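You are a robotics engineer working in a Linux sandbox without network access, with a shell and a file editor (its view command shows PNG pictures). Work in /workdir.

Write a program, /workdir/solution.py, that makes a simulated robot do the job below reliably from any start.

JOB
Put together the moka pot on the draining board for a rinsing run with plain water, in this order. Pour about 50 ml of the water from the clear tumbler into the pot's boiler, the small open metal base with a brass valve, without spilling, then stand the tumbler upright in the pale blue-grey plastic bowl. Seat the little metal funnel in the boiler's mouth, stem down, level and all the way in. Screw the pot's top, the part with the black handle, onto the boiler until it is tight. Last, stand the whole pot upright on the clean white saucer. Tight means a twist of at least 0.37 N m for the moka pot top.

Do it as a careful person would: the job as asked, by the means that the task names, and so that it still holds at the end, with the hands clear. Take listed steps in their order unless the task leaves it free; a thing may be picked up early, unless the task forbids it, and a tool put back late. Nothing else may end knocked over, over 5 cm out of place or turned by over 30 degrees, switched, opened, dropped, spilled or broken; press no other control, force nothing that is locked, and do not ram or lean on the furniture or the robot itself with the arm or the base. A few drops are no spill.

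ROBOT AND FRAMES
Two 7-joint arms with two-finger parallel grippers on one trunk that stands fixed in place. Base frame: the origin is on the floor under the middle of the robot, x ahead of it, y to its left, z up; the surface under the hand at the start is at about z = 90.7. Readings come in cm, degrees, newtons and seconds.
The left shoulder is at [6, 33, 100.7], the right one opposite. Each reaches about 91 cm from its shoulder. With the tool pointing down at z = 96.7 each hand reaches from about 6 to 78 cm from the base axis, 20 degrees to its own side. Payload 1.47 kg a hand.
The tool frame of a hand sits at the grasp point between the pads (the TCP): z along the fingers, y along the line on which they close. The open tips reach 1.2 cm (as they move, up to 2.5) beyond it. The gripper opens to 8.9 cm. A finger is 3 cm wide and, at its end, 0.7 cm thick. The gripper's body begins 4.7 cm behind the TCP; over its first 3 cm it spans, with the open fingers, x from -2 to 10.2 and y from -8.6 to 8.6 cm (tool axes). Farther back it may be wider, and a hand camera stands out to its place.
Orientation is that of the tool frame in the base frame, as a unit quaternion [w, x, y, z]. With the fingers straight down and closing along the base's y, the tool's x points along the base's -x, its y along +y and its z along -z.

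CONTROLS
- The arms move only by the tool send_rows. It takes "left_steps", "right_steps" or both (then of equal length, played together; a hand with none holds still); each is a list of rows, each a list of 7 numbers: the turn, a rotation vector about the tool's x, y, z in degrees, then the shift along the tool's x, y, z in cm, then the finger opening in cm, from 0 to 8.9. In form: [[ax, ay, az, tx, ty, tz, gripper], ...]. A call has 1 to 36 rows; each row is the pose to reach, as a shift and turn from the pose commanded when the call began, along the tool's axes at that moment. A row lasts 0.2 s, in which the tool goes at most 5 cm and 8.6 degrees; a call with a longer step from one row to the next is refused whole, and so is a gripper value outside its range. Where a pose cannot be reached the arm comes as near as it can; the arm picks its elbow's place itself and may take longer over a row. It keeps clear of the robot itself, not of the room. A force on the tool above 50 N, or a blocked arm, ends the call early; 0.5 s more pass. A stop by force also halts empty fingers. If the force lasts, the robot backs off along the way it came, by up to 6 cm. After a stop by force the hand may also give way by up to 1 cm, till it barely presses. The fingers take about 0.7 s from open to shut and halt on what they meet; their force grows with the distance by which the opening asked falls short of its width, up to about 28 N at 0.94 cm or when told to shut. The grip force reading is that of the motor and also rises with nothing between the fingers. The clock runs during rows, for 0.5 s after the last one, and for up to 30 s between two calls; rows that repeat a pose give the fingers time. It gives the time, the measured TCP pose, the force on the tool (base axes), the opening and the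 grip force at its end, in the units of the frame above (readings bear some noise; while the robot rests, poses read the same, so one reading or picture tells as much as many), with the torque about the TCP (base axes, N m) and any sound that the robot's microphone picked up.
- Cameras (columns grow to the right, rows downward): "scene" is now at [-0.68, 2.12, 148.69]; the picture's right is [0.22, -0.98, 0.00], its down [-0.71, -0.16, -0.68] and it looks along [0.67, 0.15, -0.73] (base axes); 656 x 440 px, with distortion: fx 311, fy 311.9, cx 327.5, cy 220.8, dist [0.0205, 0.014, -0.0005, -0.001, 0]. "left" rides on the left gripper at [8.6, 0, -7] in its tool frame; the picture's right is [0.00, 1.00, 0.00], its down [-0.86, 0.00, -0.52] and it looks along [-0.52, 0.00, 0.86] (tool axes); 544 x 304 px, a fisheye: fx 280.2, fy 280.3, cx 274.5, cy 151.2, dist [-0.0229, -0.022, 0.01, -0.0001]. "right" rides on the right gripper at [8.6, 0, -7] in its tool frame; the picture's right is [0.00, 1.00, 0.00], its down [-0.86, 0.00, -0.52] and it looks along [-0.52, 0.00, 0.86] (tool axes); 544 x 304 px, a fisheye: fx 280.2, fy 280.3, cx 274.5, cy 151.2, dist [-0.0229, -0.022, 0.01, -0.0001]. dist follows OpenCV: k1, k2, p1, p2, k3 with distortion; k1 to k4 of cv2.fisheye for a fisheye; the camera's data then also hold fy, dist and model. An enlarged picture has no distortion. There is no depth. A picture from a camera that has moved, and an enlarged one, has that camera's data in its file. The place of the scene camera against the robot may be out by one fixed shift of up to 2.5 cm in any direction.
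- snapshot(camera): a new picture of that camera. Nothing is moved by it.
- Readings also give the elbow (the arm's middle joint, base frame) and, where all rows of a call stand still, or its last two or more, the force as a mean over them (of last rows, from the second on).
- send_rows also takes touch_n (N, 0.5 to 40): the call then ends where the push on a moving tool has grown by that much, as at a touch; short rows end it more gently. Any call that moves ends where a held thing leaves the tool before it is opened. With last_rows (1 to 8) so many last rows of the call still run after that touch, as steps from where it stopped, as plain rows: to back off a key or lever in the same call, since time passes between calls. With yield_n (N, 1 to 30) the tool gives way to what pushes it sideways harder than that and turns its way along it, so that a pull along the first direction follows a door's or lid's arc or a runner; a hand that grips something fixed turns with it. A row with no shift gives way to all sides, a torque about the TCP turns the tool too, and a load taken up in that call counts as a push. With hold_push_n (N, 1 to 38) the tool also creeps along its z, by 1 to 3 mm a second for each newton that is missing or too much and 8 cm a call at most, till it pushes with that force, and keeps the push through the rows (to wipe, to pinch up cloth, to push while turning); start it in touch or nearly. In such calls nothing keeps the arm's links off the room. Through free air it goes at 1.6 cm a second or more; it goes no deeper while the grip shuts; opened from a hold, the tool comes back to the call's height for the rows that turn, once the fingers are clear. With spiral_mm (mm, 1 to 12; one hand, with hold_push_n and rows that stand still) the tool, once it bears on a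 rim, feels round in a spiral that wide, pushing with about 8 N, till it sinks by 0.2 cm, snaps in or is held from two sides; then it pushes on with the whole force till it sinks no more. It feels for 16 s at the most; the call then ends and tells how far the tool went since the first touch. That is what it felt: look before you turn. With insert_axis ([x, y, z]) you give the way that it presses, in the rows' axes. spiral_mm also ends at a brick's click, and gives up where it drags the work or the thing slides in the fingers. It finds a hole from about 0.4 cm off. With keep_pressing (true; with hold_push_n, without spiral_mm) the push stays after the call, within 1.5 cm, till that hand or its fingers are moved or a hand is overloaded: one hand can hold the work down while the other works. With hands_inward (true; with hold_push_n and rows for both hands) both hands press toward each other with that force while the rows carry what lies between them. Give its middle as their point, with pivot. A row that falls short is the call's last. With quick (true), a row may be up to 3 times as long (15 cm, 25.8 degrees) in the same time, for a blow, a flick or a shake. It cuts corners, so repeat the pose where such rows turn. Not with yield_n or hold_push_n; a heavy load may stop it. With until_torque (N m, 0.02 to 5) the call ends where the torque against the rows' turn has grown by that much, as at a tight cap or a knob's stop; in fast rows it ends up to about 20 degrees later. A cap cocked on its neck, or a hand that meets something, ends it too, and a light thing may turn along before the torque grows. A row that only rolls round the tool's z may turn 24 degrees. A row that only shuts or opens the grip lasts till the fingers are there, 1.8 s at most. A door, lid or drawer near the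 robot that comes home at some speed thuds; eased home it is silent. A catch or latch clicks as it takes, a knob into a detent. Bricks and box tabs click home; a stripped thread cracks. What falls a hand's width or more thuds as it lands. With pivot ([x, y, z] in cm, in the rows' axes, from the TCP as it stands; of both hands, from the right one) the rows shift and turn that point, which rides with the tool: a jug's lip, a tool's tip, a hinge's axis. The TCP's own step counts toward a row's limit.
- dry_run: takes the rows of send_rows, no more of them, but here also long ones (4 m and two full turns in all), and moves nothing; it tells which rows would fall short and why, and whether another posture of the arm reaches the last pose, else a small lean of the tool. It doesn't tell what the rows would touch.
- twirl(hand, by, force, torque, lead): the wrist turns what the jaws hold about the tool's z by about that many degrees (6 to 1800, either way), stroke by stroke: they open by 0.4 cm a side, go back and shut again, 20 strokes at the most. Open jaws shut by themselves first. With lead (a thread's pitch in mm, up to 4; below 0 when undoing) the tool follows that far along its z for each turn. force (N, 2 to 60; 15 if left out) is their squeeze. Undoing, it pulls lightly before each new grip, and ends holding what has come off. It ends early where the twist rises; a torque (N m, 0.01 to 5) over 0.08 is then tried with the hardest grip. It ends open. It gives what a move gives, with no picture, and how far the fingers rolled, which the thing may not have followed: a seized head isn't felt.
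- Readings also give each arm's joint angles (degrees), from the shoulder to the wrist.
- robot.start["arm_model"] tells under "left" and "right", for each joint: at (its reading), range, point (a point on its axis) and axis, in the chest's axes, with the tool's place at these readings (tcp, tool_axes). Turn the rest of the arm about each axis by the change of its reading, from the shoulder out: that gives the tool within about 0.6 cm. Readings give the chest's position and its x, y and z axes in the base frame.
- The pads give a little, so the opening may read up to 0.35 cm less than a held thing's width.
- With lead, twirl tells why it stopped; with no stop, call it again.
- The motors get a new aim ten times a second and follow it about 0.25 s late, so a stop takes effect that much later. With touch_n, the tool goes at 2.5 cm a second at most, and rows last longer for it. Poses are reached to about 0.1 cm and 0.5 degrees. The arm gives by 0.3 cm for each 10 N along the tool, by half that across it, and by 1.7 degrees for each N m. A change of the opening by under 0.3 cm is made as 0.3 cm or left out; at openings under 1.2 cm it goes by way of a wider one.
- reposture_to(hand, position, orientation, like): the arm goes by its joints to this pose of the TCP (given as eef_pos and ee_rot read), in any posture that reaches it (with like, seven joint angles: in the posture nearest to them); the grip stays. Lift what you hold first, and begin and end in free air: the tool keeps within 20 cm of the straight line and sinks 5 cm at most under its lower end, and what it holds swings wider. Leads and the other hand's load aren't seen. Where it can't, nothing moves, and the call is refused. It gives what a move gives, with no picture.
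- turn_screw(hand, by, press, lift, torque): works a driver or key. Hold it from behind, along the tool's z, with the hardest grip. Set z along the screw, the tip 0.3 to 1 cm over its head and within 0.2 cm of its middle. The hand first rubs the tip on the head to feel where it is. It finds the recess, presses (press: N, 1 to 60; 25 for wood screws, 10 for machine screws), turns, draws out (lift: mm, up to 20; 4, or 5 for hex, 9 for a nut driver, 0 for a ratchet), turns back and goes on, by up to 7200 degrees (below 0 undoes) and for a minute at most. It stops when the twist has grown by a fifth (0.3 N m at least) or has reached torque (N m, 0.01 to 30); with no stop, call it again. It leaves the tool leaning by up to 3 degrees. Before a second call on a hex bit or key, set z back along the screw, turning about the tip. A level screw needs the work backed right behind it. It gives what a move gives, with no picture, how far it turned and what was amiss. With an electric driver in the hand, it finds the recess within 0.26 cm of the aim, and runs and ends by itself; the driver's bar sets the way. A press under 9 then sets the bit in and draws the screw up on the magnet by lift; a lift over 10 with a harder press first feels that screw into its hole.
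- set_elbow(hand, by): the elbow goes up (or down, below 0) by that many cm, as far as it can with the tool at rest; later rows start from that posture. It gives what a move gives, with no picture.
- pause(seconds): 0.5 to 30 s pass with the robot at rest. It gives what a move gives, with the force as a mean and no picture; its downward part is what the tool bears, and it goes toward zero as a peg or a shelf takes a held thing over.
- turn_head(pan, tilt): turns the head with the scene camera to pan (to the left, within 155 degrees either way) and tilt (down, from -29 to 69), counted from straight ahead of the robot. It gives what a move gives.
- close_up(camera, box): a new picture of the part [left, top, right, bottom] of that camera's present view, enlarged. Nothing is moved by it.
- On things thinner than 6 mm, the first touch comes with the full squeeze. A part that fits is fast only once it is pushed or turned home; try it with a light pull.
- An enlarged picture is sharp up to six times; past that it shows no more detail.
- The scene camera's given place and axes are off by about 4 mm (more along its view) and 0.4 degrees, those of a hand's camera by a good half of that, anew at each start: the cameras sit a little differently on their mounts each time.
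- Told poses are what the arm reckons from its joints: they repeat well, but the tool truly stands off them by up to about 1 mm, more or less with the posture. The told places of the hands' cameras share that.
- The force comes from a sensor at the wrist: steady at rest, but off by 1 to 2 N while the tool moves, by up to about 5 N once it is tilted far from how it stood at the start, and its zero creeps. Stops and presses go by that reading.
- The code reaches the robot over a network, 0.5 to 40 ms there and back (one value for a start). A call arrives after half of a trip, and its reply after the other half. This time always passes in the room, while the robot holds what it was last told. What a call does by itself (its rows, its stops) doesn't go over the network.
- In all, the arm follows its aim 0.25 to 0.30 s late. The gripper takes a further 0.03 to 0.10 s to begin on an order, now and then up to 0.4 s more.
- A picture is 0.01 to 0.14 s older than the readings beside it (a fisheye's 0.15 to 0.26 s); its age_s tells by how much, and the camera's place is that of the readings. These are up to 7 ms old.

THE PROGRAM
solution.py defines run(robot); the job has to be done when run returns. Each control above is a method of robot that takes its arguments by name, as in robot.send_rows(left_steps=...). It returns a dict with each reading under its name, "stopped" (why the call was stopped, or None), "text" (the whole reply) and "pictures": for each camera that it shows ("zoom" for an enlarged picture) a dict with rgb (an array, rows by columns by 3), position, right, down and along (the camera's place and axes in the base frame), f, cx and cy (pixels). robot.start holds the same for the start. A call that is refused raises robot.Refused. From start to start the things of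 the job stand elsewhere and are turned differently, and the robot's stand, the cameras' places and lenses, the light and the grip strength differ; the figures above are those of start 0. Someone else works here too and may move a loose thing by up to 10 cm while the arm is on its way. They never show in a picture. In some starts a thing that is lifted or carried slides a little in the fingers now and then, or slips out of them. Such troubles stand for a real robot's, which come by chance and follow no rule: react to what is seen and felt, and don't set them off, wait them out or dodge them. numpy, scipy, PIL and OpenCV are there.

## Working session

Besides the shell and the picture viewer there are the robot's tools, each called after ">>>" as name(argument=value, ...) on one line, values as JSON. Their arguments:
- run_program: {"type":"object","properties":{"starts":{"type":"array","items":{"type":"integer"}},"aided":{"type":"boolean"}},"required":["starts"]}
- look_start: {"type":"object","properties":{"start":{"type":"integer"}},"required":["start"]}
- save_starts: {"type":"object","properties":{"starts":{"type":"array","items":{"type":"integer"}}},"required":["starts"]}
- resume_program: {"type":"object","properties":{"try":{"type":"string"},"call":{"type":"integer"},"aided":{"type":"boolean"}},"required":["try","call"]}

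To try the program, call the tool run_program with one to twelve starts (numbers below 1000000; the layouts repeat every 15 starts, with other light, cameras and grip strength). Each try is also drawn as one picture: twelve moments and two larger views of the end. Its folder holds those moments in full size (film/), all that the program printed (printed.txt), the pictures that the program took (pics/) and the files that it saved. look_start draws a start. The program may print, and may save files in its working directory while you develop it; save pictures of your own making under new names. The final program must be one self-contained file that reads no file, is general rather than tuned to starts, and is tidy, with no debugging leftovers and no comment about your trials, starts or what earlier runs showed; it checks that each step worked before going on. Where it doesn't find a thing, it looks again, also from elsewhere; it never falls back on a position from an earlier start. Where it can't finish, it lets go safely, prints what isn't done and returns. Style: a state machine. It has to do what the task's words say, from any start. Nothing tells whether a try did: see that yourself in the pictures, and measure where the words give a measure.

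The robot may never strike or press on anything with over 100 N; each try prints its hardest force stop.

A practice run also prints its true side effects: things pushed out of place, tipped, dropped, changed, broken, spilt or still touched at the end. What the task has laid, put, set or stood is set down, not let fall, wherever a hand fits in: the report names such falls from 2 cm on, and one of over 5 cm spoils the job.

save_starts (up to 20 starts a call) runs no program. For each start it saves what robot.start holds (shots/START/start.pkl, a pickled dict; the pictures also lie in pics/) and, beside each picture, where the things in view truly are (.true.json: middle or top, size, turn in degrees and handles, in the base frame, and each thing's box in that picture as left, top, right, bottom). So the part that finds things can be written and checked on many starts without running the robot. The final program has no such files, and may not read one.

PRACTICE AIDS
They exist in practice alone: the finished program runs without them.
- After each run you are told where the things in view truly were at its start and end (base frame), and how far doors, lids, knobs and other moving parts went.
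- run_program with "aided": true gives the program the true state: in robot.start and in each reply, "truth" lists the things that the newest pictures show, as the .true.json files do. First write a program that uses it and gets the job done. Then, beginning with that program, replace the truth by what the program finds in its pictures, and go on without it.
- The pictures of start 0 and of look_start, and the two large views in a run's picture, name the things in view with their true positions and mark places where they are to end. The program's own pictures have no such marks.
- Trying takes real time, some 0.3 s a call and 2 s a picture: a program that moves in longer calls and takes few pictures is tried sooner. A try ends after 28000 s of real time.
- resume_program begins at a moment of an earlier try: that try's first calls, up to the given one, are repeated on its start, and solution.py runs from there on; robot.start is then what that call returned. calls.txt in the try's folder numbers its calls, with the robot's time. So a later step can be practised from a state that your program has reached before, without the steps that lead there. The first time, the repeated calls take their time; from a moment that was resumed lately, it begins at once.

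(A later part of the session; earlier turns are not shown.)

View /workdir/runs/059_start139/film.png

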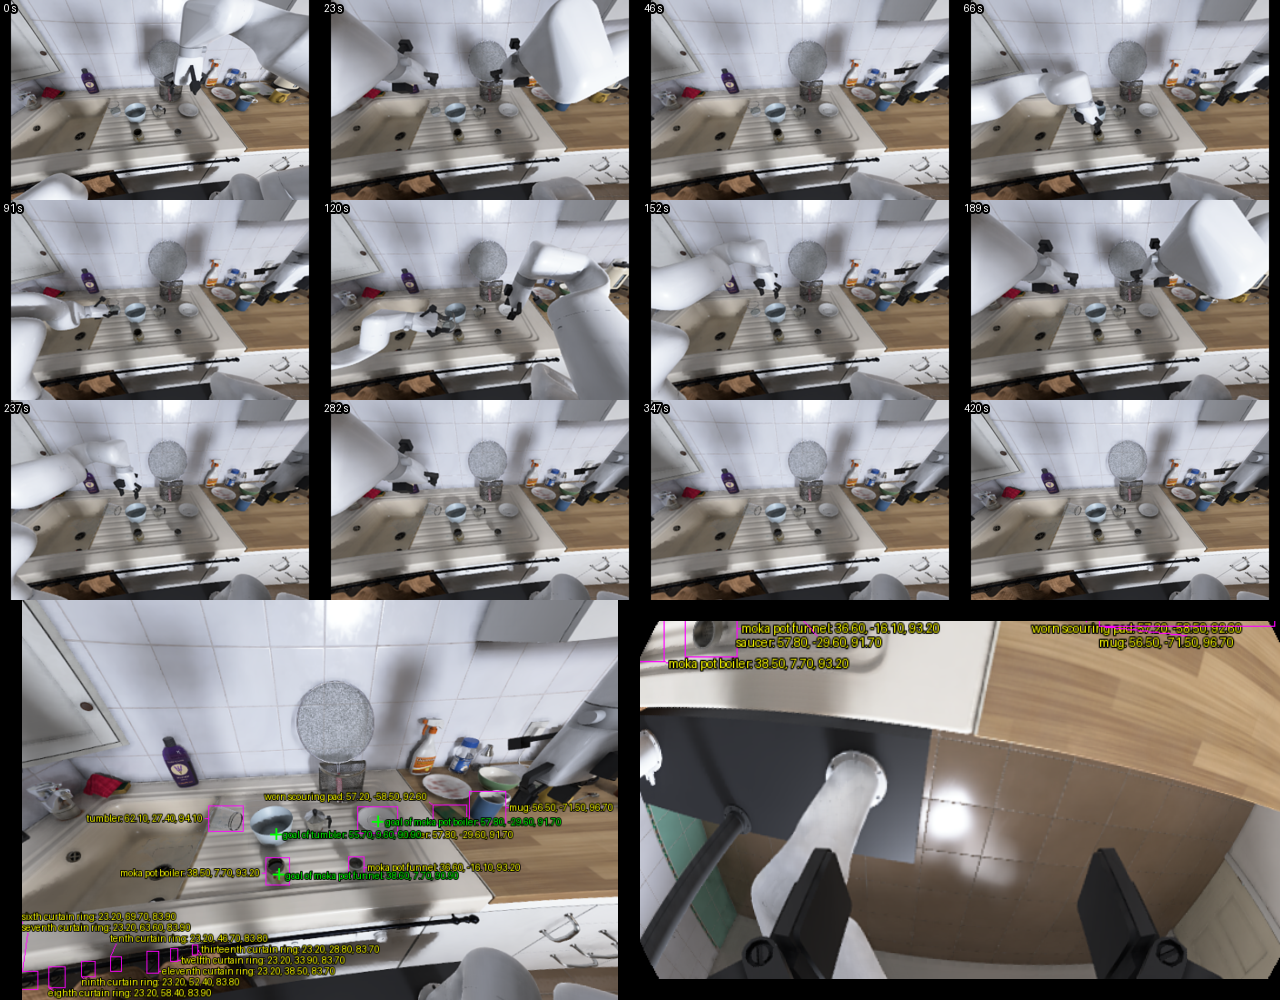

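View /workdir/runs/059_start136/film.png

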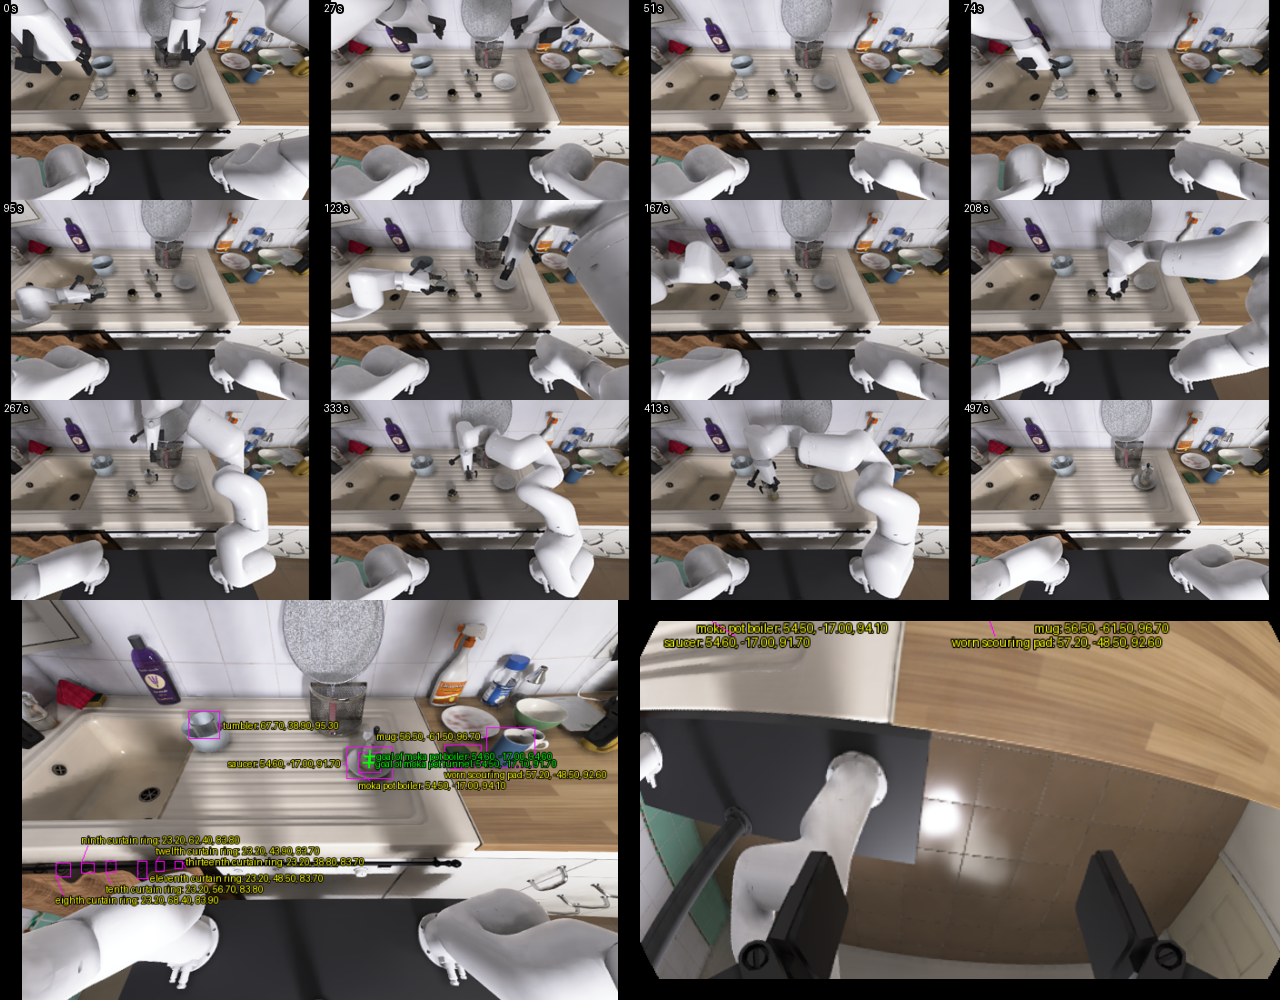

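```bash
cd /workdir/dev/src; cat 50_job.py
```

```text
# ---------------------------------------------------------------- the job

WANTED_ML = 50.0
WATER_LAG = 4.3
TWIST = 0.52
THREAD_TURN = 880.0

# The states at which the job's steps begin, and begin again after a trouble.
STEPS = {'calibrate': 'finding the things', 'clear_way': 'pouring 50 ml of water into the boiler',
         'stow_tumbler': 'standing the tumbler in the bowl', 'take_funnel': 'seating the funnel',
         'take_top': 'screwing the top on', 'tighten': 'tightening the top', 'serve': 'standing the pot on the saucer'}
TRIES = 8

# What a state may fail with; a ValueError comes from a fit that finds no answer.
SETBACKS = (Trouble, ValueError)

# The places (x, y to the hand's side, z) and pitches from which the board is looked over, in turn.
LOOKOUTS = [(37.0, 17.0, 130.0, 46.0), (44.0, 24.0, 126.0, 36.0), (36.0, 14.0, 122.0, 52.0)]


class Job(Hands):
    """The state machine: each state does one thing, checks it and returns the next state."""

    def __init__(self, robot):
        super().__init__(robot)
        self.step, self.troubles, self.looks = 'calibrate', [], 0
        self.full, self.level_pitch, self.pours = None, None, 0
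        self.poured = self.turned = self.twist = 0.0

    def run(self, state='look_round'):
        while state and len(self.troubles) < TRIES:
            note('==', state, self.link.readings['time_s'], 'call', STATE['n']); _keep(self, state)  #D
            if state in STEPS and state != self.step:
                self.step, self.troubles, self.looks = state, [], 0
            try:
                state = getattr(self, state)()
            except SETBACKS as trouble:
                self.eyes.debug(None, 'trouble')  #D
                print(f'Trouble in {STEPS[self.step]}: {trouble}.')
                self.troubles.append(trouble)
                state = 'recover'
        if state:
            self.give_up()
        else:
            print(f'Done, with {self.poured:.0f} ml of water in the pot and its top tightened to {self.twist:.2f} N m.')

    # ---- troubles

    def back_off(self, arm):
        """Gets a hand clear of whatever it was at; tells whether it has lost what it held."""
        lost = arm.has_lost_load()
        if lost:
            thing, arm.load = arm.load.carried(arm.pose), None
            self.things[thing.name] = Thing(thing.name, on_board(thing.foot), thing.handle)
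        if arm.load:
            pose = arm.pose.raised_to(min(arm.pose.at[2] + 5.0, 108.0))
            arm.move(pose, replace(arm.load.standing(pose.at, pose.psi), at=pose.at), stride=1.5, eased=True)
        elif arm.pose.at[2] < 112.0:
            arm.grip(min(arm.reading('opening') + 2.0, WIDE))
            self.draw_back(arm)
        return lost

    def recover(self):
        """Tries the step again: at once after a first small trouble, else after a new look at everything."""
        lost = any([self.back_off(arm) for arm in self.arms]) or isinstance(self.troubles[-1], Lost)
        if self.step != 'calibrate' and len(self.troubles) == 1 and not lost:
            return self.step
        for arm in sorted(self.arms, key=lambda arm: arm.load is not None):
            self.park(arm)
        return 'look_round'

    def give_up(self):
        """Stands down what is held, gets the hands clear and tells what is left to do."""
        for arm in self.arms:
            with suppress(*SETBACKS):
                self.back_off(arm)
                self.park(arm)
            if arm.load:
                with suppress(*SETBACKS):
                    arm.feel(arm.pose.shifted(-30.0 * UP), 0.3, 3.0)
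                    self.let_go(arm, arm.load.carried(arm.pose).foot)
                    self.draw_back(arm)
        left = list(STEPS.values())[list(STEPS).index(self.step):]
        print(f'Stopped. Not done: {"; ".join(left)}.')

    # ---- finding things

    def look_round(self):
        x, y, z, pitch = LOOKOUTS[self.looks % len(LOOKOUTS)]
        self.looks += 1
        views = []
        for arm in self.arms:
            self.travel(arm, Pose(np.array([x, arm.sign * y, z]), 0.0, pitch))
            views.append(self.eyes.overview(arm))
        if self.step == 'calibrate':
            names = ['bowl', 'saucer', 'tumbler', 'top', 'boiler', 'funnel']
        else:
            names = [thing.name for thing in self.besides() if not thing.seated]
        found = self.eyes.survey(views, names, self.things)
        self.things.update(found)
        for name in (name for name in RESTS if name in names and name not in found):
            self.find_fallen(name, [view[2] for view in views])
        missing = [name for name in names if name not in self.things]
        if missing:
            raise Trouble(f'the {" and the ".join(missing)} could not be found')
        return self.step

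    def find_fallen(self, name, pictures):
        """Looks for a thing on its side, and takes a close look at what seems to be it."""
        seen = self.eyes.fallen(pictures, name, self.things.get(name), 11.0 + 5.0 * self.looks, self.besides(name))
        if seen:
            arm = self.left if seen.foot[1] > 0 else self.right
            self.claim(arm)
            self.travel(arm, self.viewpoint(seen, arm.outward(seen.foot)))
            seen = self.eyes.measure(arm, seen, self.besides(name))
        if seen:
            self.things[name] = seen

    def calibrate(self):
        mark = self.things['boiler' if self.things['funnel'].lies else 'funnel']
        for arm in (self.right, self.left):
            self.claim(arm)
            sightings = []
            for turn in (-90, 90):
                self.travel(arm, self.viewpoint(mark, arm.outward(mark.foot) + turn))
                sightings.append(self.eyes.sight(arm, mark, self.besides(mark.name)))
                if sightings[-1] is None:
                    raise Lost(f'the {mark.name} is not where it was')
            self.eyes.calibrate(arm, sightings)
        return 'clear_way'

    # ---- the water

    def pourable(self, boiler):
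        """Whether the boiler is workable there, with room beside it for the tumbler to be tipped."""
        load = Load.of(Thing('tumbler', boiler.foot), self.side_pose(boiler.foot, 0.0), FROM_SIDE.width)
        return self.workable(boiler) and self.pouring_heading(load, boiler, 44.0, 80.0, 0.8) is not None

    def make_room(self, name, fits):
        if not fits(self.things[name]):
            self.shift(name, (43.0, 5.0), fits)

    def clear_way(self):
        if self.left.load:
            self.set_aside(self.left)
        self.make_room('boiler', self.pourable)
        self.study(self.left, 'boiler')
        if not self.pourable(self.things['boiler']):
            raise Trouble('there is no room to work on the boiler')
        return 'take_tumbler'

    def take_tumbler(self):
        arm = self.left
        arm.grip(WIDE)
        self.study(arm, 'tumbler')
        if self.grasp_from_side(self.things['tumbler']) is None:
            self.shift('tumbler', (45.0, 25.0), lambda moved: self.grasp_from_side(moved, 1.5))
            self.study(arm, 'tumbler')
        grasp = self.grasp_from_side(self.things['tumbler'])
        if grasp is None:
            raise Trouble('there is no room to take the tumbler from the side')
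        self.travel(arm, self.backed_off(grasp).shifted(6.0 * UP))
        arm.move(self.backed_off(grasp), stride=2.5)
        self.close_on(arm, 'tumbler', grasp, FROM_SIDE)
        self.lift(arm)
        self.level_pitch = SIDE_PITCH - WATER_LAG
        return 'pour'

    @staticmethod
    def pouring(load, boiler, psi, tilt):
        """The pose that tilts the held tumbler with its lip just over the middle of the boiler's mouth."""
        radius, height = SIZE['tumbler']
        over = 0.6 + 2.5 / math.tan(math.radians(max(tilt, 15) + 3))
        where = boiler.foot + (SIZE['boiler'][1] + over) * UP + 0.2 * heading(psi)
        upright = load.standing(where, psi).axes
        lip = load.foot + height * load.axis + radius * heading(psi) @ upright
        return Pose.of(where, spin(tilt * heading(psi + 90)) @ upright, psi).placing(lip, where)

    def pouring_heading(self, load, boiler, first, last, least=0.4):
        options, balls = [], hand_balls(load.width) + load.balls()
        for turn in SIDE_TURNS[1::2]:
            psi = self.left.outward(boiler.foot) + turn
            poses = [self.pouring(load, boiler, psi, tilt) for tilt in np.linspace(first, last, 4)]
            poses.append(self.pouring(load, boiler, psi, 0).raised_to(poses[0].at[2] + 6.0))
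            merit = self.merit(self.left, poses, balls, 'boiler', 'tumbler', least=least)
            if merit is not None:
                options.append((merit - abs(turn + 45) / 60, psi))
        return best(options)

    def last_tilt(self):
        """The tilt that should leave the right amount, erring toward too little, which can be topped up.

        level_pitch is the hand's pitch at which the tumbler is upright, judged by what the last pour left in it.
        """
        upright = math.degrees(math.asin(self.left.load.axis[0]))
        lag = min(upright - self.level_pitch, WATER_LAG + 3.0 * self.pours)
        return min(tilt_keeping(self.full - WANTED_ML) + lag, 88.0)

    def pour(self):
        """Tips the tumbler once, briskly enough not to dribble, while the right hand watches the boiler."""
        def tilted(tilt):
            return self.pouring(arm.load, boiler, psi, tilt)

        def check_grip():
            if arm.has_slid():
                raise Trouble('the tumbler has slid in the fingers')

        arm, boiler = self.left, self.things['boiler']
        water = self.eyes.water(arm)
        check_grip()
        if not self.pours:
            self.full = water
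        self.poured = self.full - water
        if self.poured > WANTED_ML - 5.0:
            return 'stow_tumbler'
        if self.pours == 5 or water > self.full + 10.0:
            raise Trouble('the water in the tumbler does not get less')
        first = tilt_keeping(water) - 9.0
        psi = self.pouring_heading(arm.load, boiler, first, self.last_tilt())
        if psi is None:
            raise Trouble('there is no room to pour')
        self.travel(self.right, Pose(boiler.foot + 27.0 * heading(-100) + 25.0 * UP, -100.0, -12.0))
        ready = tilted(first).shifted(2.0 * UP)
        upright = tilted(0).raised_to(ready.at[2] + 4.0)
        self.travel(arm, upright)
        check_grip()
        arm.move(ready, stride=1.5, eased=True)
        self.eyes.check_load(arm)
        check_grip()
        arm.move(tilted(first), stride=1.0)
        self.eyes.debug(arm, 'ready')  #D
        last = self.last_tilt()
        tilts = [*np.linspace(first, last, 9)[1:], *[last] * 4, *np.linspace(last, first, 5)[1:]]
        poses = [tilted(tilt) for tilt in tilts]
        if not arm.can_follow(poses):
            raise Trouble('the left arm cannot tip the tumbler far enough')
        self.confirm(self.right, 'boiler')
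        check_grip()
        self.pours += 1
        stopped = arm.follow(poses)
        self.eyes.debug(arm, 'poured')  #D
        arm.move(ready, upright, stride=1.5, eased=True)
        water = self.eyes.water(arm)
        if not stopped:
            self.level_pitch = poses[8].pitch + tilt_keeping(water)
        note('POUR', psi, 'full %.1f first %.1f last %.1f poured %.1f level %.1f up %.1f' % (self.full, first, last, self.full - water, self.level_pitch, math.degrees(math.asin(arm.load.axis[0]))), stopped)  #D
        return 'pour'

    def stow_tumbler(self):
        """Changes to a grip from above, which fits into the bowl, and stands the tumbler in it."""
        def view(bowl):
            pose = self.placement(arm, arm.load, bowl.foot + TUMBLER_SEAT * UP, 'bowl')
            return pose and pose.shifted(9.5 * UP)

        arm = self.left
        if arm.load and arm.load.aslant:
            self.set_aside(arm)
        if arm.load is None:
            self.study(arm, 'bowl')
            self.take_for(arm, 'tumbler', 'bowl', (15.0, 25.0, 35.0, 0.0))
        psi = self.study(arm, 'bowl', view).psi
        self.stand(arm, self.things['bowl'].foot + TUMBLER_SEAT * UP, psi)
        self.study(arm, 'tumbler')
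        bowl = self.eyes.measure(arm, self.things['bowl'], [])
        if bowl is None or apart(bowl.foot, self.things['tumbler'].foot) > 2.5:
            raise Trouble('the tumbler does not stand in the bowl')
        return 'take_funnel'

    # ---- the funnel

    def take_funnel(self):
        if self.sits_in('funnel', 'boiler'):
            return 'press_funnel'
        self.make_room('boiler', self.workable)
        self.stand_up('funnel')
        if not self.holder('funnel'):
            self.take(self.handy('funnel'), 'funnel')
        return 'seat_funnel'

    def seat_funnel(self):
        def view(boiler):
            pose = self.placement(arm, arm.load, boiler.foot + FUNNEL_SEAT * UP, 'boiler')
            return pose and pose.shifted(7.5 * UP - 3.5 * heading(pose.psi))

        arm = self.holder('funnel')
        psi = self.study(arm, 'boiler', view).psi
        foot = self.things['boiler'].foot + FUNNEL_SEAT * UP
        arm.move(arm.load.standing(foot + 6.0 * UP, psi), stride=1.5)
        seat = self.hover(arm, foot, psi, 3.0)
        arm.move(seat.shifted(2.4 * UP))
        arm.feel(seat.shifted(0.6 * UP), 0.06, 1.2)
        for radius in (0.2, 0.3, 0.45):
            note('  poke', arm.pose.at - seat.at, arm.reading('opening'))  #D
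            if arm.pose.at[2] - seat.at[2] > 1.1:
                arm.wiggle(1.2, radius)
        note('funnel down', arm.pose.at - seat.at)  #D
        if arm.pose.at[2] - seat.at[2] > 1.3:
            raise Trouble("the funnel does not go into the boiler's mouth")
        self.let_go(arm, foot)
        self.draw_back(arm)
        return 'press_funnel'

    def press_funnel(self):
        """Presses the funnel's rim with both fingertips, which also feel whether it lies flush on the boiler."""
        def view(thing):
            grasp = self.grasp_from_above(arm, thing)
            return grasp and self.viewpoint(thing, grasp.psi)

        arm = min(self.arms, key=lambda arm: apart(arm.pose.at, self.things['boiler'].foot))
        self.things['funnel'] = Thing('funnel', self.things['boiler'].foot)
        self.things['base'] = Thing('base', self.things['boiler'].foot)
        try:
            above = self.study(arm, 'base', view)
        finally:
            base = self.things.pop('base')
        arm.grip(3.4)
        flange = Pose(base.foot + 8.15 * UP, above.psi)
        arm.move(flange.shifted(3.5 * UP), stride=2.0)
        proud = arm.feel(flange.shifted(-0.6 * UP), 0.1, 4.0) - 0.6
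        note('flange', proud)  #D
        if proud > 0.2:
            arm.wiggle(3.0, 0.25)
            proud = arm.pose.at[2] - flange.at[2]
            note('flange', proud)  #D
        arm.move(flange.shifted(3.5 * UP), stride=2.0)
        arm.grip(FROM_ABOVE['base'].before)
        arm.move(above, stride=2.0)
        seen = self.eyes.sight(arm, base, self.besides('boiler', 'funnel'))
        if abs(proud) > 0.25 or seen is None or seen.quality < 0.6:
            raise Trouble('the funnel does not lie flush in the boiler')
        self.things['base'] = base
        del self.things['funnel'], self.things['boiler']
        return 'take_top'

    # ---- the top

    def take_top(self):
        arm = self.right
        if self.sits_in('top', 'base'):
            self.study(arm, 'top')
            self.things['base'] = Thing('base', on_board(self.things['top'].foot))
            return 'run_thread'
        self.make_room('base', self.workable)
        self.stand_up('top')
        if arm.load is None:
            if not self.grasp_from_above(arm, self.things['top']):
                self.shift('top', (52.0, -8.0), lambda moved: self.grasp_from_above(arm, moved))
            self.take(arm, 'top')
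        return 'set_top'

    def top_height(self):
        """How far the held top is over its place on the boiler."""
        arm = self.right
        return arm.load.carried(arm.pose).foot[2] - self.things['base'].foot[2] - TOP_SEAT

    def stroke(self):
        """Presses the top down and turns it as far as the wrist goes."""
        arm = self.right
        turn = (arm.pose.psi - arm.outward(arm.pose.at) + arm.ROLL) / 3
        for _ in range(3):
            stopped = arm.screw(turn, hold_push_n=12.0, until_torque=0.35, keep_pressing=True)
            note('stroke', turn, stopped, self.top_height(), arm.reading('torque')[2], arm.reading('contact_force'))  #D
            self.turned += turn
        self.eyes.debug(arm, 'stroke')  #D
        if self.top_height() > 0.8:
            raise Trouble('the top sits cocked on the boiler')

    def leave_top(self):
        """Lets the top stand on the boiler, which may have been dragged a little."""
        arm = self.right
        foot = on_board(arm.load.carried(arm.pose).foot)
        self.things['base'] = Thing('base', foot)
        self.let_go(arm, foot + TOP_SEAT * UP)

    def set_top(self):
        def view(base):
            psi = arm.outward(base.foot) + arm.ROLL
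            return arm.load.standing(base.foot + (TOP_SEAT + 5.5) * UP - 4.5 * heading(psi), psi)

        arm = self.right
        psi = self.study(arm, 'base', view).psi
        seat = self.hover(arm, self.things['base'].foot + TOP_SEAT * UP, psi, 3.0)
        if not arm.feel(seat.shifted(-0.4 * UP), 0.12, 3.0):
            raise Trouble('the top did not meet the boiler')
        note('top short', self.top_height())  #D
        for radius in (0.2, 0.3, 0.45):
            if self.top_height() > 0.7:
                arm.wiggle(3.0, radius)
                note('  top wiggle', self.top_height(), arm.pose.at - seat.at)  #D
        if self.top_height() > 0.7:
            raise Trouble("the top does not go over the boiler's neck")
        self.turned = 0.0
        self.stroke()
        self.leave_top()
        return 'run_thread'

    def run_thread(self):
        """Turns the top on by one more stroke; after the last one, lifts it to feel that the boiler comes along."""
        arm, top = self.right, self.things['top']
        at = top.foot + FROM_ABOVE['top'].height * UP
        limit = arm.outward(at) + arm.ROLL + 3.0
        psi = limit - min((limit - top.handle - turn) % 360 for turn in (180, 0, 144, 216, 36, -36))
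        arm.move(Pose(at + 4.5 * UP, arm.pose.psi), stride=2.0)
        arm.roll_to(psi)
        empty = arm.borne()
        self.close_on(arm, 'top', Pose(at, psi), FROM_ABOVE['top'])
        self.stroke()
        if self.turned < THREAD_TURN:
            self.leave_top()
            return 'run_thread'
        top = arm.load.carried(arm.pose)
        self.lift(arm, 3.0)
        note('pot weight', arm.borne() - empty)  #D
        if arm.borne() - empty < 2.0:
            raise Trouble('the thread did not catch')
        arm.load = arm.as_taken = replace(arm.load, name='pot', foot=arm.load.foot - TOP_SEAT * arm.load.axis)
        self.things['pot'] = Thing('pot', on_board(top.foot), top.handle)
        del self.things['top'], self.things['base']
        return 'tighten'

    def tighten(self):
        """Holds the pot up by its top and twists it against the left hand, which takes the boiler from the side."""
        arm, helper = self.right, self.left
        if arm.load is None:
            self.take(arm, 'pot')
        self.claim(arm)
        foot, side = on_board([46.0, -3.0]) + 18.0 * UP, -72.0
        hold = Pose(foot + 1.3 * UP - 0.8 * heading(side), side, 90.0)
        before = hold.shifted(-11.0 * heading(side))
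        helper.grip(WIDE)
        psi = next(turn for turn in np.arange(-arm.ROLL + 110, arm.ROLL, 5) + arm.outward(foot)
                   if 45 <= (side + 180 - turn - arm.load.handle) % 360 <= 200)
        self.travel(arm, arm.load.standing(foot, psi))
        self.travel(helper, before)
        self.hover(arm, foot, psi, 0.0)
        self.eyes.debug(helper, 'pot side')  #D
        if helper.feel(hold, 0.5, 4.0) > 0.3:
            raise Trouble('the left hand touched something on its way to the boiler')
        slack = arm.reading('torque')[2] - helper.reading('torque')[2]
        width, self.twist = helper.grip(0.0), 0.0
        if abs(width - 6.85) > 0.5:
            raise Trouble(f'the left fingers met {width:.1f} cm, not the boiler')
        log = []  #D
        for _ in range(34):
            if arm.screw(float(np.clip((TWIST - self.twist) / 0.055, 3.0, 8.0))):
                raise Trouble('the wrist was stopped')
            self.twist = (arm.reading('torque')[2] - helper.reading('torque')[2] - slack) / 2
            log.append('%d:%.2f' % (psi - arm.pose.psi, self.twist))  #D
            if self.twist >= TWIST or psi - arm.pose.psi >= 100:
                break
        note('TWIST', width, *log)  #D
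        helper.grip(WIDE)
        helper.move(before, stride=2.5)
        self.park(helper)
        if self.twist < TWIST:
            raise Trouble('the top is still loose')
        return 'serve'

    def serve(self):
        def view(saucer):
            """A pose beside the saucer, from which the camera sees it past the pot."""
            options = []
            for psi in np.arange(-150, 151, 15) + arm.outward(saucer.foot):
                pose = arm.load.standing(saucer.foot + POT_SEAT * UP, psi)
                for turn in (-90, 90):
                    beside = pose.shifted(3.5 * UP + 12.0 * heading(psi + turn))
                    merit = self.merit(arm, [pose, beside], arm.balls(WIDE), 'saucer')
                    if merit is not None:
                        options.append((merit - abs(psi - arm.pose.psi) / 200 - apart(beside.at, (45, 0)) / 10, beside))
            return best(options)

        arm = self.right
        if arm.load and view(self.things['saucer']) is None:
            self.set_aside(arm)
        if arm.load is None:
            self.take_for(arm, 'pot', 'saucer', (0.0, 12.0, 24.0))
        psi = self.study(arm, 'saucer', view).psi
        foot = self.things['saucer'].foot + POT_SEAT * UP
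        self.travel(arm, arm.load.standing(foot + 3.0 * UP, psi))
        self.stand(arm, foot, psi, on='saucer')
        self.study(arm, 'pot', lambda pot: self.viewpoint(pot, psi).shifted(3.0 * UP + 2.5 * heading(psi)))
        self.confirm(arm, 'saucer')
        if apart(self.things['saucer'].foot, self.things['pot'].foot) > 1.5:
            raise Trouble('the pot does not stand in the middle of the saucer')
        self.park(arm)
        return None
```

```bash
cd /workdir; ls runs/059_start139/pics | grep png | tr '\n' ' ' | cut -c1-1500; echo; ls runs/059_start136/pics | grep png | tr '\n' ' ' | cut -c1-900; echo; ls runs/059_start139/film
python3 - <<'E'
from PIL import Image, ImageDraw
W=Image.new('RGB',(4*400,3*270))
for i,s in enumerate(range(136,148)):
    im=Image.open(f'runs/059_start{s}/film.png').crop((120,680,560,920)).resize((400,218))
    W.paste(im,((i%4)*400,(i//4)*270+20)); ImageDraw.Draw(W).text(((i%4)*400+4,(i//4)*270+4),str(s))
W.save('/tmp/ends.png')
E
cat dev/src/40_hands.py
```

```text
000_left.png 000_right.png 000_scene.png 005_left.png 009_left.png 010_zoom.png 011_zoom.png 016_right.png 020_right.png 021_zoom.png 022_zoom.png 031_right.png 032_zoom.png 036_right.png 037_zoom.png 045_left.png 046_zoom.png 050_left.png 051_zoom.png 057_left.png 058_zoom.png 064_left.png 065_zoom.png 072_left.png 081_left.png 091_left.png 095_right.png 102_left.png 105_left.png 116_left.png 129_left.png 130_zoom.png 134_left.png 135_zoom.png 139_left.png 156_left.png 159_left.png 160_zoom.png 161_zoom.png 167_right.png 170_right.png 171_zoom.png 172_zoom.png 179_left.png 187_left.png 190_left.png 191_zoom.png 192_zoom.png 198_right.png 201_right.png 202_zoom.png 203_zoom.png 209_left.png 216_left.png 220_left.png 221_zoom.png 222_zoom.png 228_right.png 231_right.png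 232_zoom.png 233_zoom.png 240_left.png 250_left.png 253_left.png 254_zoom.png 255_zoom.png 260_right.png 264_right.png 265_zoom.png 266_zoom.png 271_left.png 281_left.png 284_left.png 285_zoom.png 286_zoom.png 293_right.png 296_right.png 297_zoom.png 298_zoom.png 305_left.png 314_left.png 317_left.png 318_zoom.png 319_zoom.png 326_right.png 329_right.png 330_zoom.png 331_zoom.png 335_left.png 343_left.png 346_left.png 347_zoom.png 348_zoom.png 354_right.png 357_right.png 358_zoom.png 359_zoom.png 366_left.png 

000_left.png 000_right.png 000_scene.png 009_left.png 012_left.png 013_zoom.png 014_zoom.png 020_right.png 024_right.png 025_zoom.png 026_zoom.png 035_right.png 036_zoom.png 040_right.png 041_zoom.png 048_left.png 049_zoom.png 054_left.png 055_zoom.png 059_left.png 060_zoom.png 067_left.png 068_zoom.png 077_left.png 088_left.png 097_left.png 101_right.png 109_left.png 112_left.png 122_left.png 132_left.png 133_zoom.png 140_left.png 141_zoom.png 145_left.png 154_left.png 155_zoom.png 158_left.png 167_left.png 168_zoom.png 170_left.png 171_zoom.png 179_right.png 180_zoom.png 183_right.png 191_right.png 192_zoom.png 197_right.png 209_right.png 210_zoom.png 224_right.png 225_zoom.png 233_right.png 234_zoom.png 237_right.png 258_left.png 261_left.png 262_zoom.png 263_zoom.png 269_right.png 272_right.png 273_zoom.png 274_zoom.png 285_right.png 286_zoom.png 291_right.png 307_right.png 308_zoom.

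00_0s.png
01_23s.png
02_46s.png
03_66s.png
04_91s.png
05_120s.png
06_152s.png
07_189s.png
08_237s.png
09_282s.png
10_347s.png
11_420s.png


# ---------------------------------------------------------------- planning and handling

@dataclass(frozen=True)
class Hold:
    """How a thing is taken: the TCP's height over its foot, and the openings before, asked and expected."""
    height: float
    before: float
    asked: float
    width: float


FROM_ABOVE = {'boiler': Hold(6.6, 7.2, 4.3, 4.95), 'base': Hold(6.6, 7.2, 4.3, 4.95),
              'funnel': Hold(6.55, 7.0, 0.0, 4.6), 'tumbler': Hold(7.8, WIDE, 0.0, 7.85),
              'top': Hold(6.0, WIDE, 0.0, 7.1), 'pot': Hold(6.0 + TOP_SEAT, WIDE, 0.0, 7.1)}

# The tumbler is poured from a grip that comes in aslant and stays a little short of its axis.
FROM_SIDE = Hold(3.5, WIDE, 0.0, 7.45)
SIDE_PITCH, SIDE_SHORT = 66.0, 1.05

# The left hand's headings in that grip, counted from straight out from its shoulder, at which its wrist stays bent.
SIDE_TURNS = np.arange(-120, -14, 5)

# Where the fingers pinch a fallen thing: how far up its axis, and where that point then is in the tool frame.
PINCH = {'funnel': (5.0, np.array([-0.7, 0.0, 1.9])), 'top': (6.9, np.array([0.7, 0.0, 1.5]))}


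class Hands:
    """Both arms, what they know of the things on the board, and the moves that all steps share."""

    def __init__(self, robot):
        self.link = Link(robot)
        self.left, self.right = self.arms = Arm(self.link, 'left'), Arm(self.link, 'right')
        self.eyes = Eyes(self.link)
        self.things = {}

    def holder(self, name):
        return next((arm for arm in self.arms if arm.load and arm.load.name == name), None)

    def besides(self, *names):
        return [thing for name, thing in self.things.items() if name not in names and not self.holder(name)]

    def sits_in(self, name, other):
        return not self.holder(name) and apart(self.things[name].foot, self.things[other].foot) < 2.0

    # ---- choosing poses

    def merit(self, arm, poses, balls, *ignored, least=0.4):
        """How good poses are: None if out of reach or too tight, else the more room the better."""
        if not arm.reaches(*poses):
            return None
        room = clearance(poses, balls, self.besides(*ignored))
        return min(room, 3.0) - 0.4 * intrusion(poses, balls) if room >= least else None

    @staticmethod
    def backed_off(pose):
        """Where an open hand comes from and goes back to."""
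        return pose.shifted(-8.0 * heading(pose.psi) + 4.0 * UP if pose.pitch > 40 else 7.0 * UP)

    def way_in(self, pose):
        return [self.backed_off(pose), *steps(self.backed_off(pose), [pose], 2.5)]

    def grasp_fallen(self, arm, thing):
        """A grasp across a thing that lies, from which the hand sets it upright by leaning forward."""
        outward = arm.outward(thing.foot)
        psi = turned = outward + wrap(bearing(thing.axis) - outward)
        if thing.handle is not None:
            roll = wrap(thing.handle - psi)
            turned += math.copysign(18.0, roll * (110.0 - abs(roll)))
        height, point = PINCH[thing.name]
        axes = spin(swing(UP, thing.axis)) @ Pose(thing.foot, turned, 62.0).axes
        grasp = Pose.of(thing.foot, axes, psi).placing(point, thing.foot + height * thing.axis)
        merit = self.merit(arm, [grasp], hand_balls(FROM_ABOVE[thing.name].before), thing.name, least=-0.8)
        return None if merit is None else grasp

    def grasp_from_above(self, arm, thing, pitch=0.0):
        if thing.lies:
            return self.grasp_fallen(arm, thing)
        hold = FROM_ABOVE[thing.name]
        at = thing.foot + hold.height * UP
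        outward = arm.outward(at)
        if thing.handle is None:
            headings = np.arange(-150, 151, 15) + outward
        else:
            headings = [outward + wrap(thing.handle + turn - outward) for turn in (180, 0, 144, 216, 36, -36)]
        under = [other.name for other in self.besides() if apart(other.foot, thing.foot) < 2.0]
        options = []
        for psi in headings:
            grasp = Pose(at, psi, pitch)
            merit = self.merit(arm, [grasp], hand_balls(hold.before), thing.name, *under)
            if merit is not None:
                spout_ahead = thing.handle is not None and abs(wrap(psi - thing.handle)) > 170
                options.append((merit + spout_ahead - abs(psi - outward) / 200, grasp))
        return best(options)

    @staticmethod
    def side_pose(foot, psi):
        return Pose(foot + FROM_SIDE.height * UP - SIDE_SHORT * heading(psi), psi, SIDE_PITCH)

    def grasp_from_side(self, thing, least=0.4):
        options = []
        for turn in SIDE_TURNS:
            grasp = self.side_pose(thing.foot, self.left.outward(thing.foot) + turn)
            merit = self.merit(self.left, self.way_in(grasp), hand_balls(WIDE), thing.name, least=least)
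            if merit is not None:
                options.append((merit - abs(turn + 50) / 60, grasp))
        return best(options)

    def placement(self, arm, load, foot, *ignored):
        """The best pose in which the arm stands a load upright at foot, or None."""
        options, balls = [], hand_balls(WIDE) + load.balls()
        for turn in arm.sign * SIDE_TURNS if load.aslant else range(-150, 151, 15):
            pose = load.standing(foot, arm.outward(foot) + turn)
            merit = self.merit(arm, self.way_in(pose), balls, *ignored)
            if merit is not None:
                options.append((merit - abs(pose.psi - arm.pose.psi) / 100, pose))
        return best(options)

    def workable(self, thing):
        """Whether both hands can work on a thing there, with room for the top's handle to go round."""
        above = thing.foot + 15.0 * UP
        return (all(arm.reaches(Pose(above, arm.outward(above))) for arm in self.arms)
                and apart(thing.foot, self.things['bowl'].foot) > 15.0)

    def free_spot(self, name, liked, fits, roomy=6.0):
        """A place within the span of the things, near the liked one, at which the named thing fits its purpose."""
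        radius, spots = SIZE[name][0], []
        span = np.array([other.foot[:2] + way * SIZE[other.name][0]
                         for other in self.things.values() for way in (-1, 1)])
        low, high = span.min(0) + radius + 0.6, span.max(0) - radius
        for x in np.arange(low[0], high[0]):
            for y in np.arange(high[1], low[1], -1.0):
                foot = on_board([x, y])
                ball = [Pose(foot, 0.0)], [(0, 0, 0, radius)]
                room = clearance(*ball, self.besides(name))
                if room > 2.0 and not intrusion(*ball):
                    spots.append((min(room, roomy) - apart(foot, liked) / 4, foot))
        for _, foot in sorted(spots, key=lambda spot: -spot[0])[:400]:
            if fits(replace(self.things[name], foot=foot)):
                return foot
        return None

    # ---- moving about

    def travel(self, arm, goal):
        """Goes to the goal, as high as the things in between ask for."""
        start, balls, things = arm.pose, arm.balls(), self.besides()
        for z in np.arange(101.5, 135.0):
            ends = start.raised_to(z), goal.raised_to(z)
            way = [arm.leaned(pose) for pose in [ends[0], *steps(ends[0], ends[1:], 2.0)]]
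            if clearance(way, balls, things) >= (1.2 if arm.load else 2.0):
                break
        arm.raise_elbow()
        try:
            arm.move(*ends, goal, stride=2.5 if arm.load else 4.5, eased=arm.load is not None)
        except Short:
            arm.move(arm.pose.raised_to(z), ends[0], stride=2.5, eased=True)
            raise
        arm.raise_elbow()
        if arm.load is None:
            arm.unwind()

    def park(self, arm):
        """Empties a hand and sends it off to its side."""
        if arm.load:
            self.set_aside(arm)
        at = np.array([30.0, arm.sign * 50.0, 122.0])
        if apart(arm.pose.at, at) > 1.0:
            self.travel(arm, Pose(at, -arm.sign * 10.0))

    def claim(self, arm):
        """Sends the other hand out of the way."""
        self.park(self.left if arm is self.right else self.right)

    # ---- looking

    @staticmethod
    def viewpoint(thing, psi):
        """A pose over a thing from which the hand's camera sees it past the fingers."""
        radius, height = SIZE[thing.name]
        if thing.lies:
            middle = on_board(thing.foot + 0.6 * height * thing.axis)
            return Pose(middle + (8.0 + 2 * radius) * UP - 3.5 * heading(psi), psi, 22.0)
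        return Pose(thing.foot + height * thing.axis + (4.0 + 1.5 * radius) * UP - 3.5 * heading(psi), psi)

    def study(self, arm, name, view=None):
        """Measures a thing from the pose view(thing), and follows it if it has been moved; returns that pose."""
        self.claim(arm)
        for _ in range(4):
            known = self.things[name]
            pose = view(known) if view else self.viewpoint(known, arm.outward(known.foot))
            if pose is None:
                raise Trouble(f'the {arm.side} hand cannot get at the {name}')
            self.travel(arm, pose)
            seen = self.eyes.measure(arm, known, self.besides(name))
            if seen is None:
                raise Lost(f'the {name} is not where it was')
            self.things[name] = seen
            if apart(seen.foot, known.foot) < 1.2 and Rotation.from_matrix(seen.axes.T @ known.axes).magnitude() < 0.28:
                return pose
        raise Trouble(f'the {name} is seen at ever new places')

    def confirm(self, arm, name):
        if not self.eyes.still_there(arm, self.things[name], self.besides(name)):
            raise Trouble(f'the {name} has been moved')

    # ---- taking and putting

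    def close_on(self, arm, name, grasp, hold):
        """Feels its way to the grasp and shuts the fingers on the thing."""
        if not self.things[name].lies:
            self.confirm(arm, name)
        if arm.feel(grasp, 0.5, 4.0) > 0.3:
            raise Trouble(f'the hand touched something on its way to the {name}')
        arm.move(grasp)
        self.eyes.debug(arm, 'at grasp')  #D
        width = arm.grip(hold.asked)
        if abs(width - hold.width) > 0.35:
            arm.grip(hold.before)
            raise Trouble(f'the fingers met {width:.1f} cm, not the {name}')
        arm.take_up(self.things[name])

    def lift(self, arm, by=1.5):
        arm.move(arm.pose.shifted(by * UP), stride=0.6, eased=True)
        self.eyes.debug(arm, 'lifted')  #D

    def take(self, arm, name, pitch=0.0):
        """Picks a thing up from above."""
        def view(thing):
            grasp = self.grasp_from_above(arm, thing, pitch)
            return grasp and self.viewpoint(thing, grasp.psi)

        hold = FROM_ABOVE[name]
        arm.grip(hold.before)
        psi = self.study(arm, name, view).psi
        thing = self.things[name]
        if thing.handle is not None:
            psi += wrap(10 * (thing.handle - psi)) / 10
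        grasp = self.grasp_fallen(arm, thing) if thing.lies else Pose(thing.foot + hold.height * UP, psi, pitch)
        if grasp is None:
            raise Trouble(f'the {arm.side} hand cannot get at the {name}')
        arm.move(grasp.shifted(-4.5 * grasp.axes[:, 2]), stride=2.5)
        self.close_on(arm, name, grasp, hold)
        self.lift(arm)

    def handy(self, name):
        """A hand that can pick a thing up, the right one if it can; a part of the pot in the way is moved first."""
        thing = self.things[name]
        for arm in (self.right, self.left):
            if self.grasp_from_above(arm, thing):
                return arm
        other = min(self.besides(name, 'bowl', 'saucer', 'tumbler'), key=lambda other: apart(other.foot, thing.foot))
        if apart(other.foot, thing.foot) > 12.0:
            raise Trouble(f'no hand can get at the {name}')
        self.shift(other.name, other.foot, lambda moved: apart(moved.foot, thing.foot) > 13.0 and self.workable(moved))
        return self.handy(name)

    def take_for(self, arm, name, target, pitches):
        """Picks a thing up, with the hand leaning as far as it must to stand it on the target later."""
        thing, foot = self.things[name], self.things[target].foot
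        for pitch in pitches:
            grasp = self.grasp_from_above(arm, thing, pitch)
            if grasp and self.placement(arm, Load.of(thing, grasp, 0.0), foot + 5.0 * UP, name, target):
                return self.take(arm, name, pitch)
        raise Trouble(f'the {name} cannot be brought to the {target}')

    def hover(self, arm, foot, psi, height):
        """Brings the load over foot, however it sits in the fingers now; returns the pose that stands it there."""
        arm.move(arm.load.standing(foot + height * UP, psi), stride=1.5, eased=True)
        self.eyes.check_load(arm)
        pose = arm.load.standing(foot, psi)
        arm.move(pose.shifted(height * UP), stride=1.0)
        self.eyes.debug(arm, 'hover')  #D
        return pose

    def let_go(self, arm, foot):
        """Opens the fingers and notes that the load now stands at foot."""
        load, arm.load = arm.load, None
        self.things[load.name] = Thing(load.name, foot, load.carried(arm.pose).handle)
        arm.grip(FROM_ABOVE[load.name].before)

    def draw_back(self, arm):
        """Takes an open hand off what it has stood down."""
        pose = self.backed_off(arm.pose)
        arm.move(pose, pose.shifted(6.0 * UP * (pose.pitch > 40)), stride=2.0)

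    def stand(self, arm, foot, psi, on=None):
        """Lowers the load from just above till it rests at foot, and takes the hand off it."""
        sag = arm.sag()
        pose = self.hover(arm, foot, psi, 2.2 + sag)
        if on:
            self.confirm(arm, on)
        early = arm.feel(pose.shifted(-1.8 * UP), 0.12, 2.0) - 1.8
        note('lower', arm.load.name, early)  #D
        if not (-0.7 < early < 0.9 if on else -1.5 < early < 2.0 + sag):
            raise Trouble(f'the {arm.load.name} did not come to rest where it should')
        self.let_go(arm, foot)
        self.draw_back(arm)

    def put(self, arm, foot):
        psi = (self.placement(arm, arm.load, foot) or arm.pose).psi
        self.travel(arm, arm.load.standing(foot + (2.2 + arm.sag()) * UP, psi))
        self.stand(arm, foot, psi)

    def set_aside(self, arm):
        """Stands the load down on the board, near where it was taken."""
        name = arm.load.name
        self.claim(arm)
        foot = self.free_spot(name, self.things[name].foot,
                              lambda moved: self.placement(arm, arm.load, moved.foot), roomy=3.0)
        if foot is None:
            raise Trouble(f'there is no free place for the {name}')
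        self.put(arm, foot)

    def stand_up(self, name):
        """Sets a thing upright if it has fallen over."""
        if self.things[name].lies:
            arm = self.holder(name) or self.handy(name)
            if arm.load is None:
                self.take(arm, name)
                self.travel(arm, Pose(arm.pose.at + 12.0 * UP, arm.outward(arm.pose.at) - arm.sign * 50.0))
            self.set_aside(arm)

    def shift(self, name, liked, fits):
        """Stands a thing at a free place that suits better, with a hand that reaches both."""
        for pitch in (0.0, 12.0, 24.0):
            for arm in self.arms:
                if not self.grasp_from_above(arm, self.things[name], pitch):
                    continue
                foot = self.free_spot(name, liked,
                                      lambda moved: fits(moved) and self.grasp_from_above(arm, moved, pitch))
                if foot is not None:
                    note('SHIFT', name, arm.side, pitch, self.things[name].foot, foot)  #D
                    if arm.load:
                        self.set_aside(arm)
                        return self.shift(name, liked, fits)
                    self.take(arm, name, pitch)
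                    return self.put(arm, foot)
        raise Trouble(f'the {name} cannot be stood where the hands can work on it')
```

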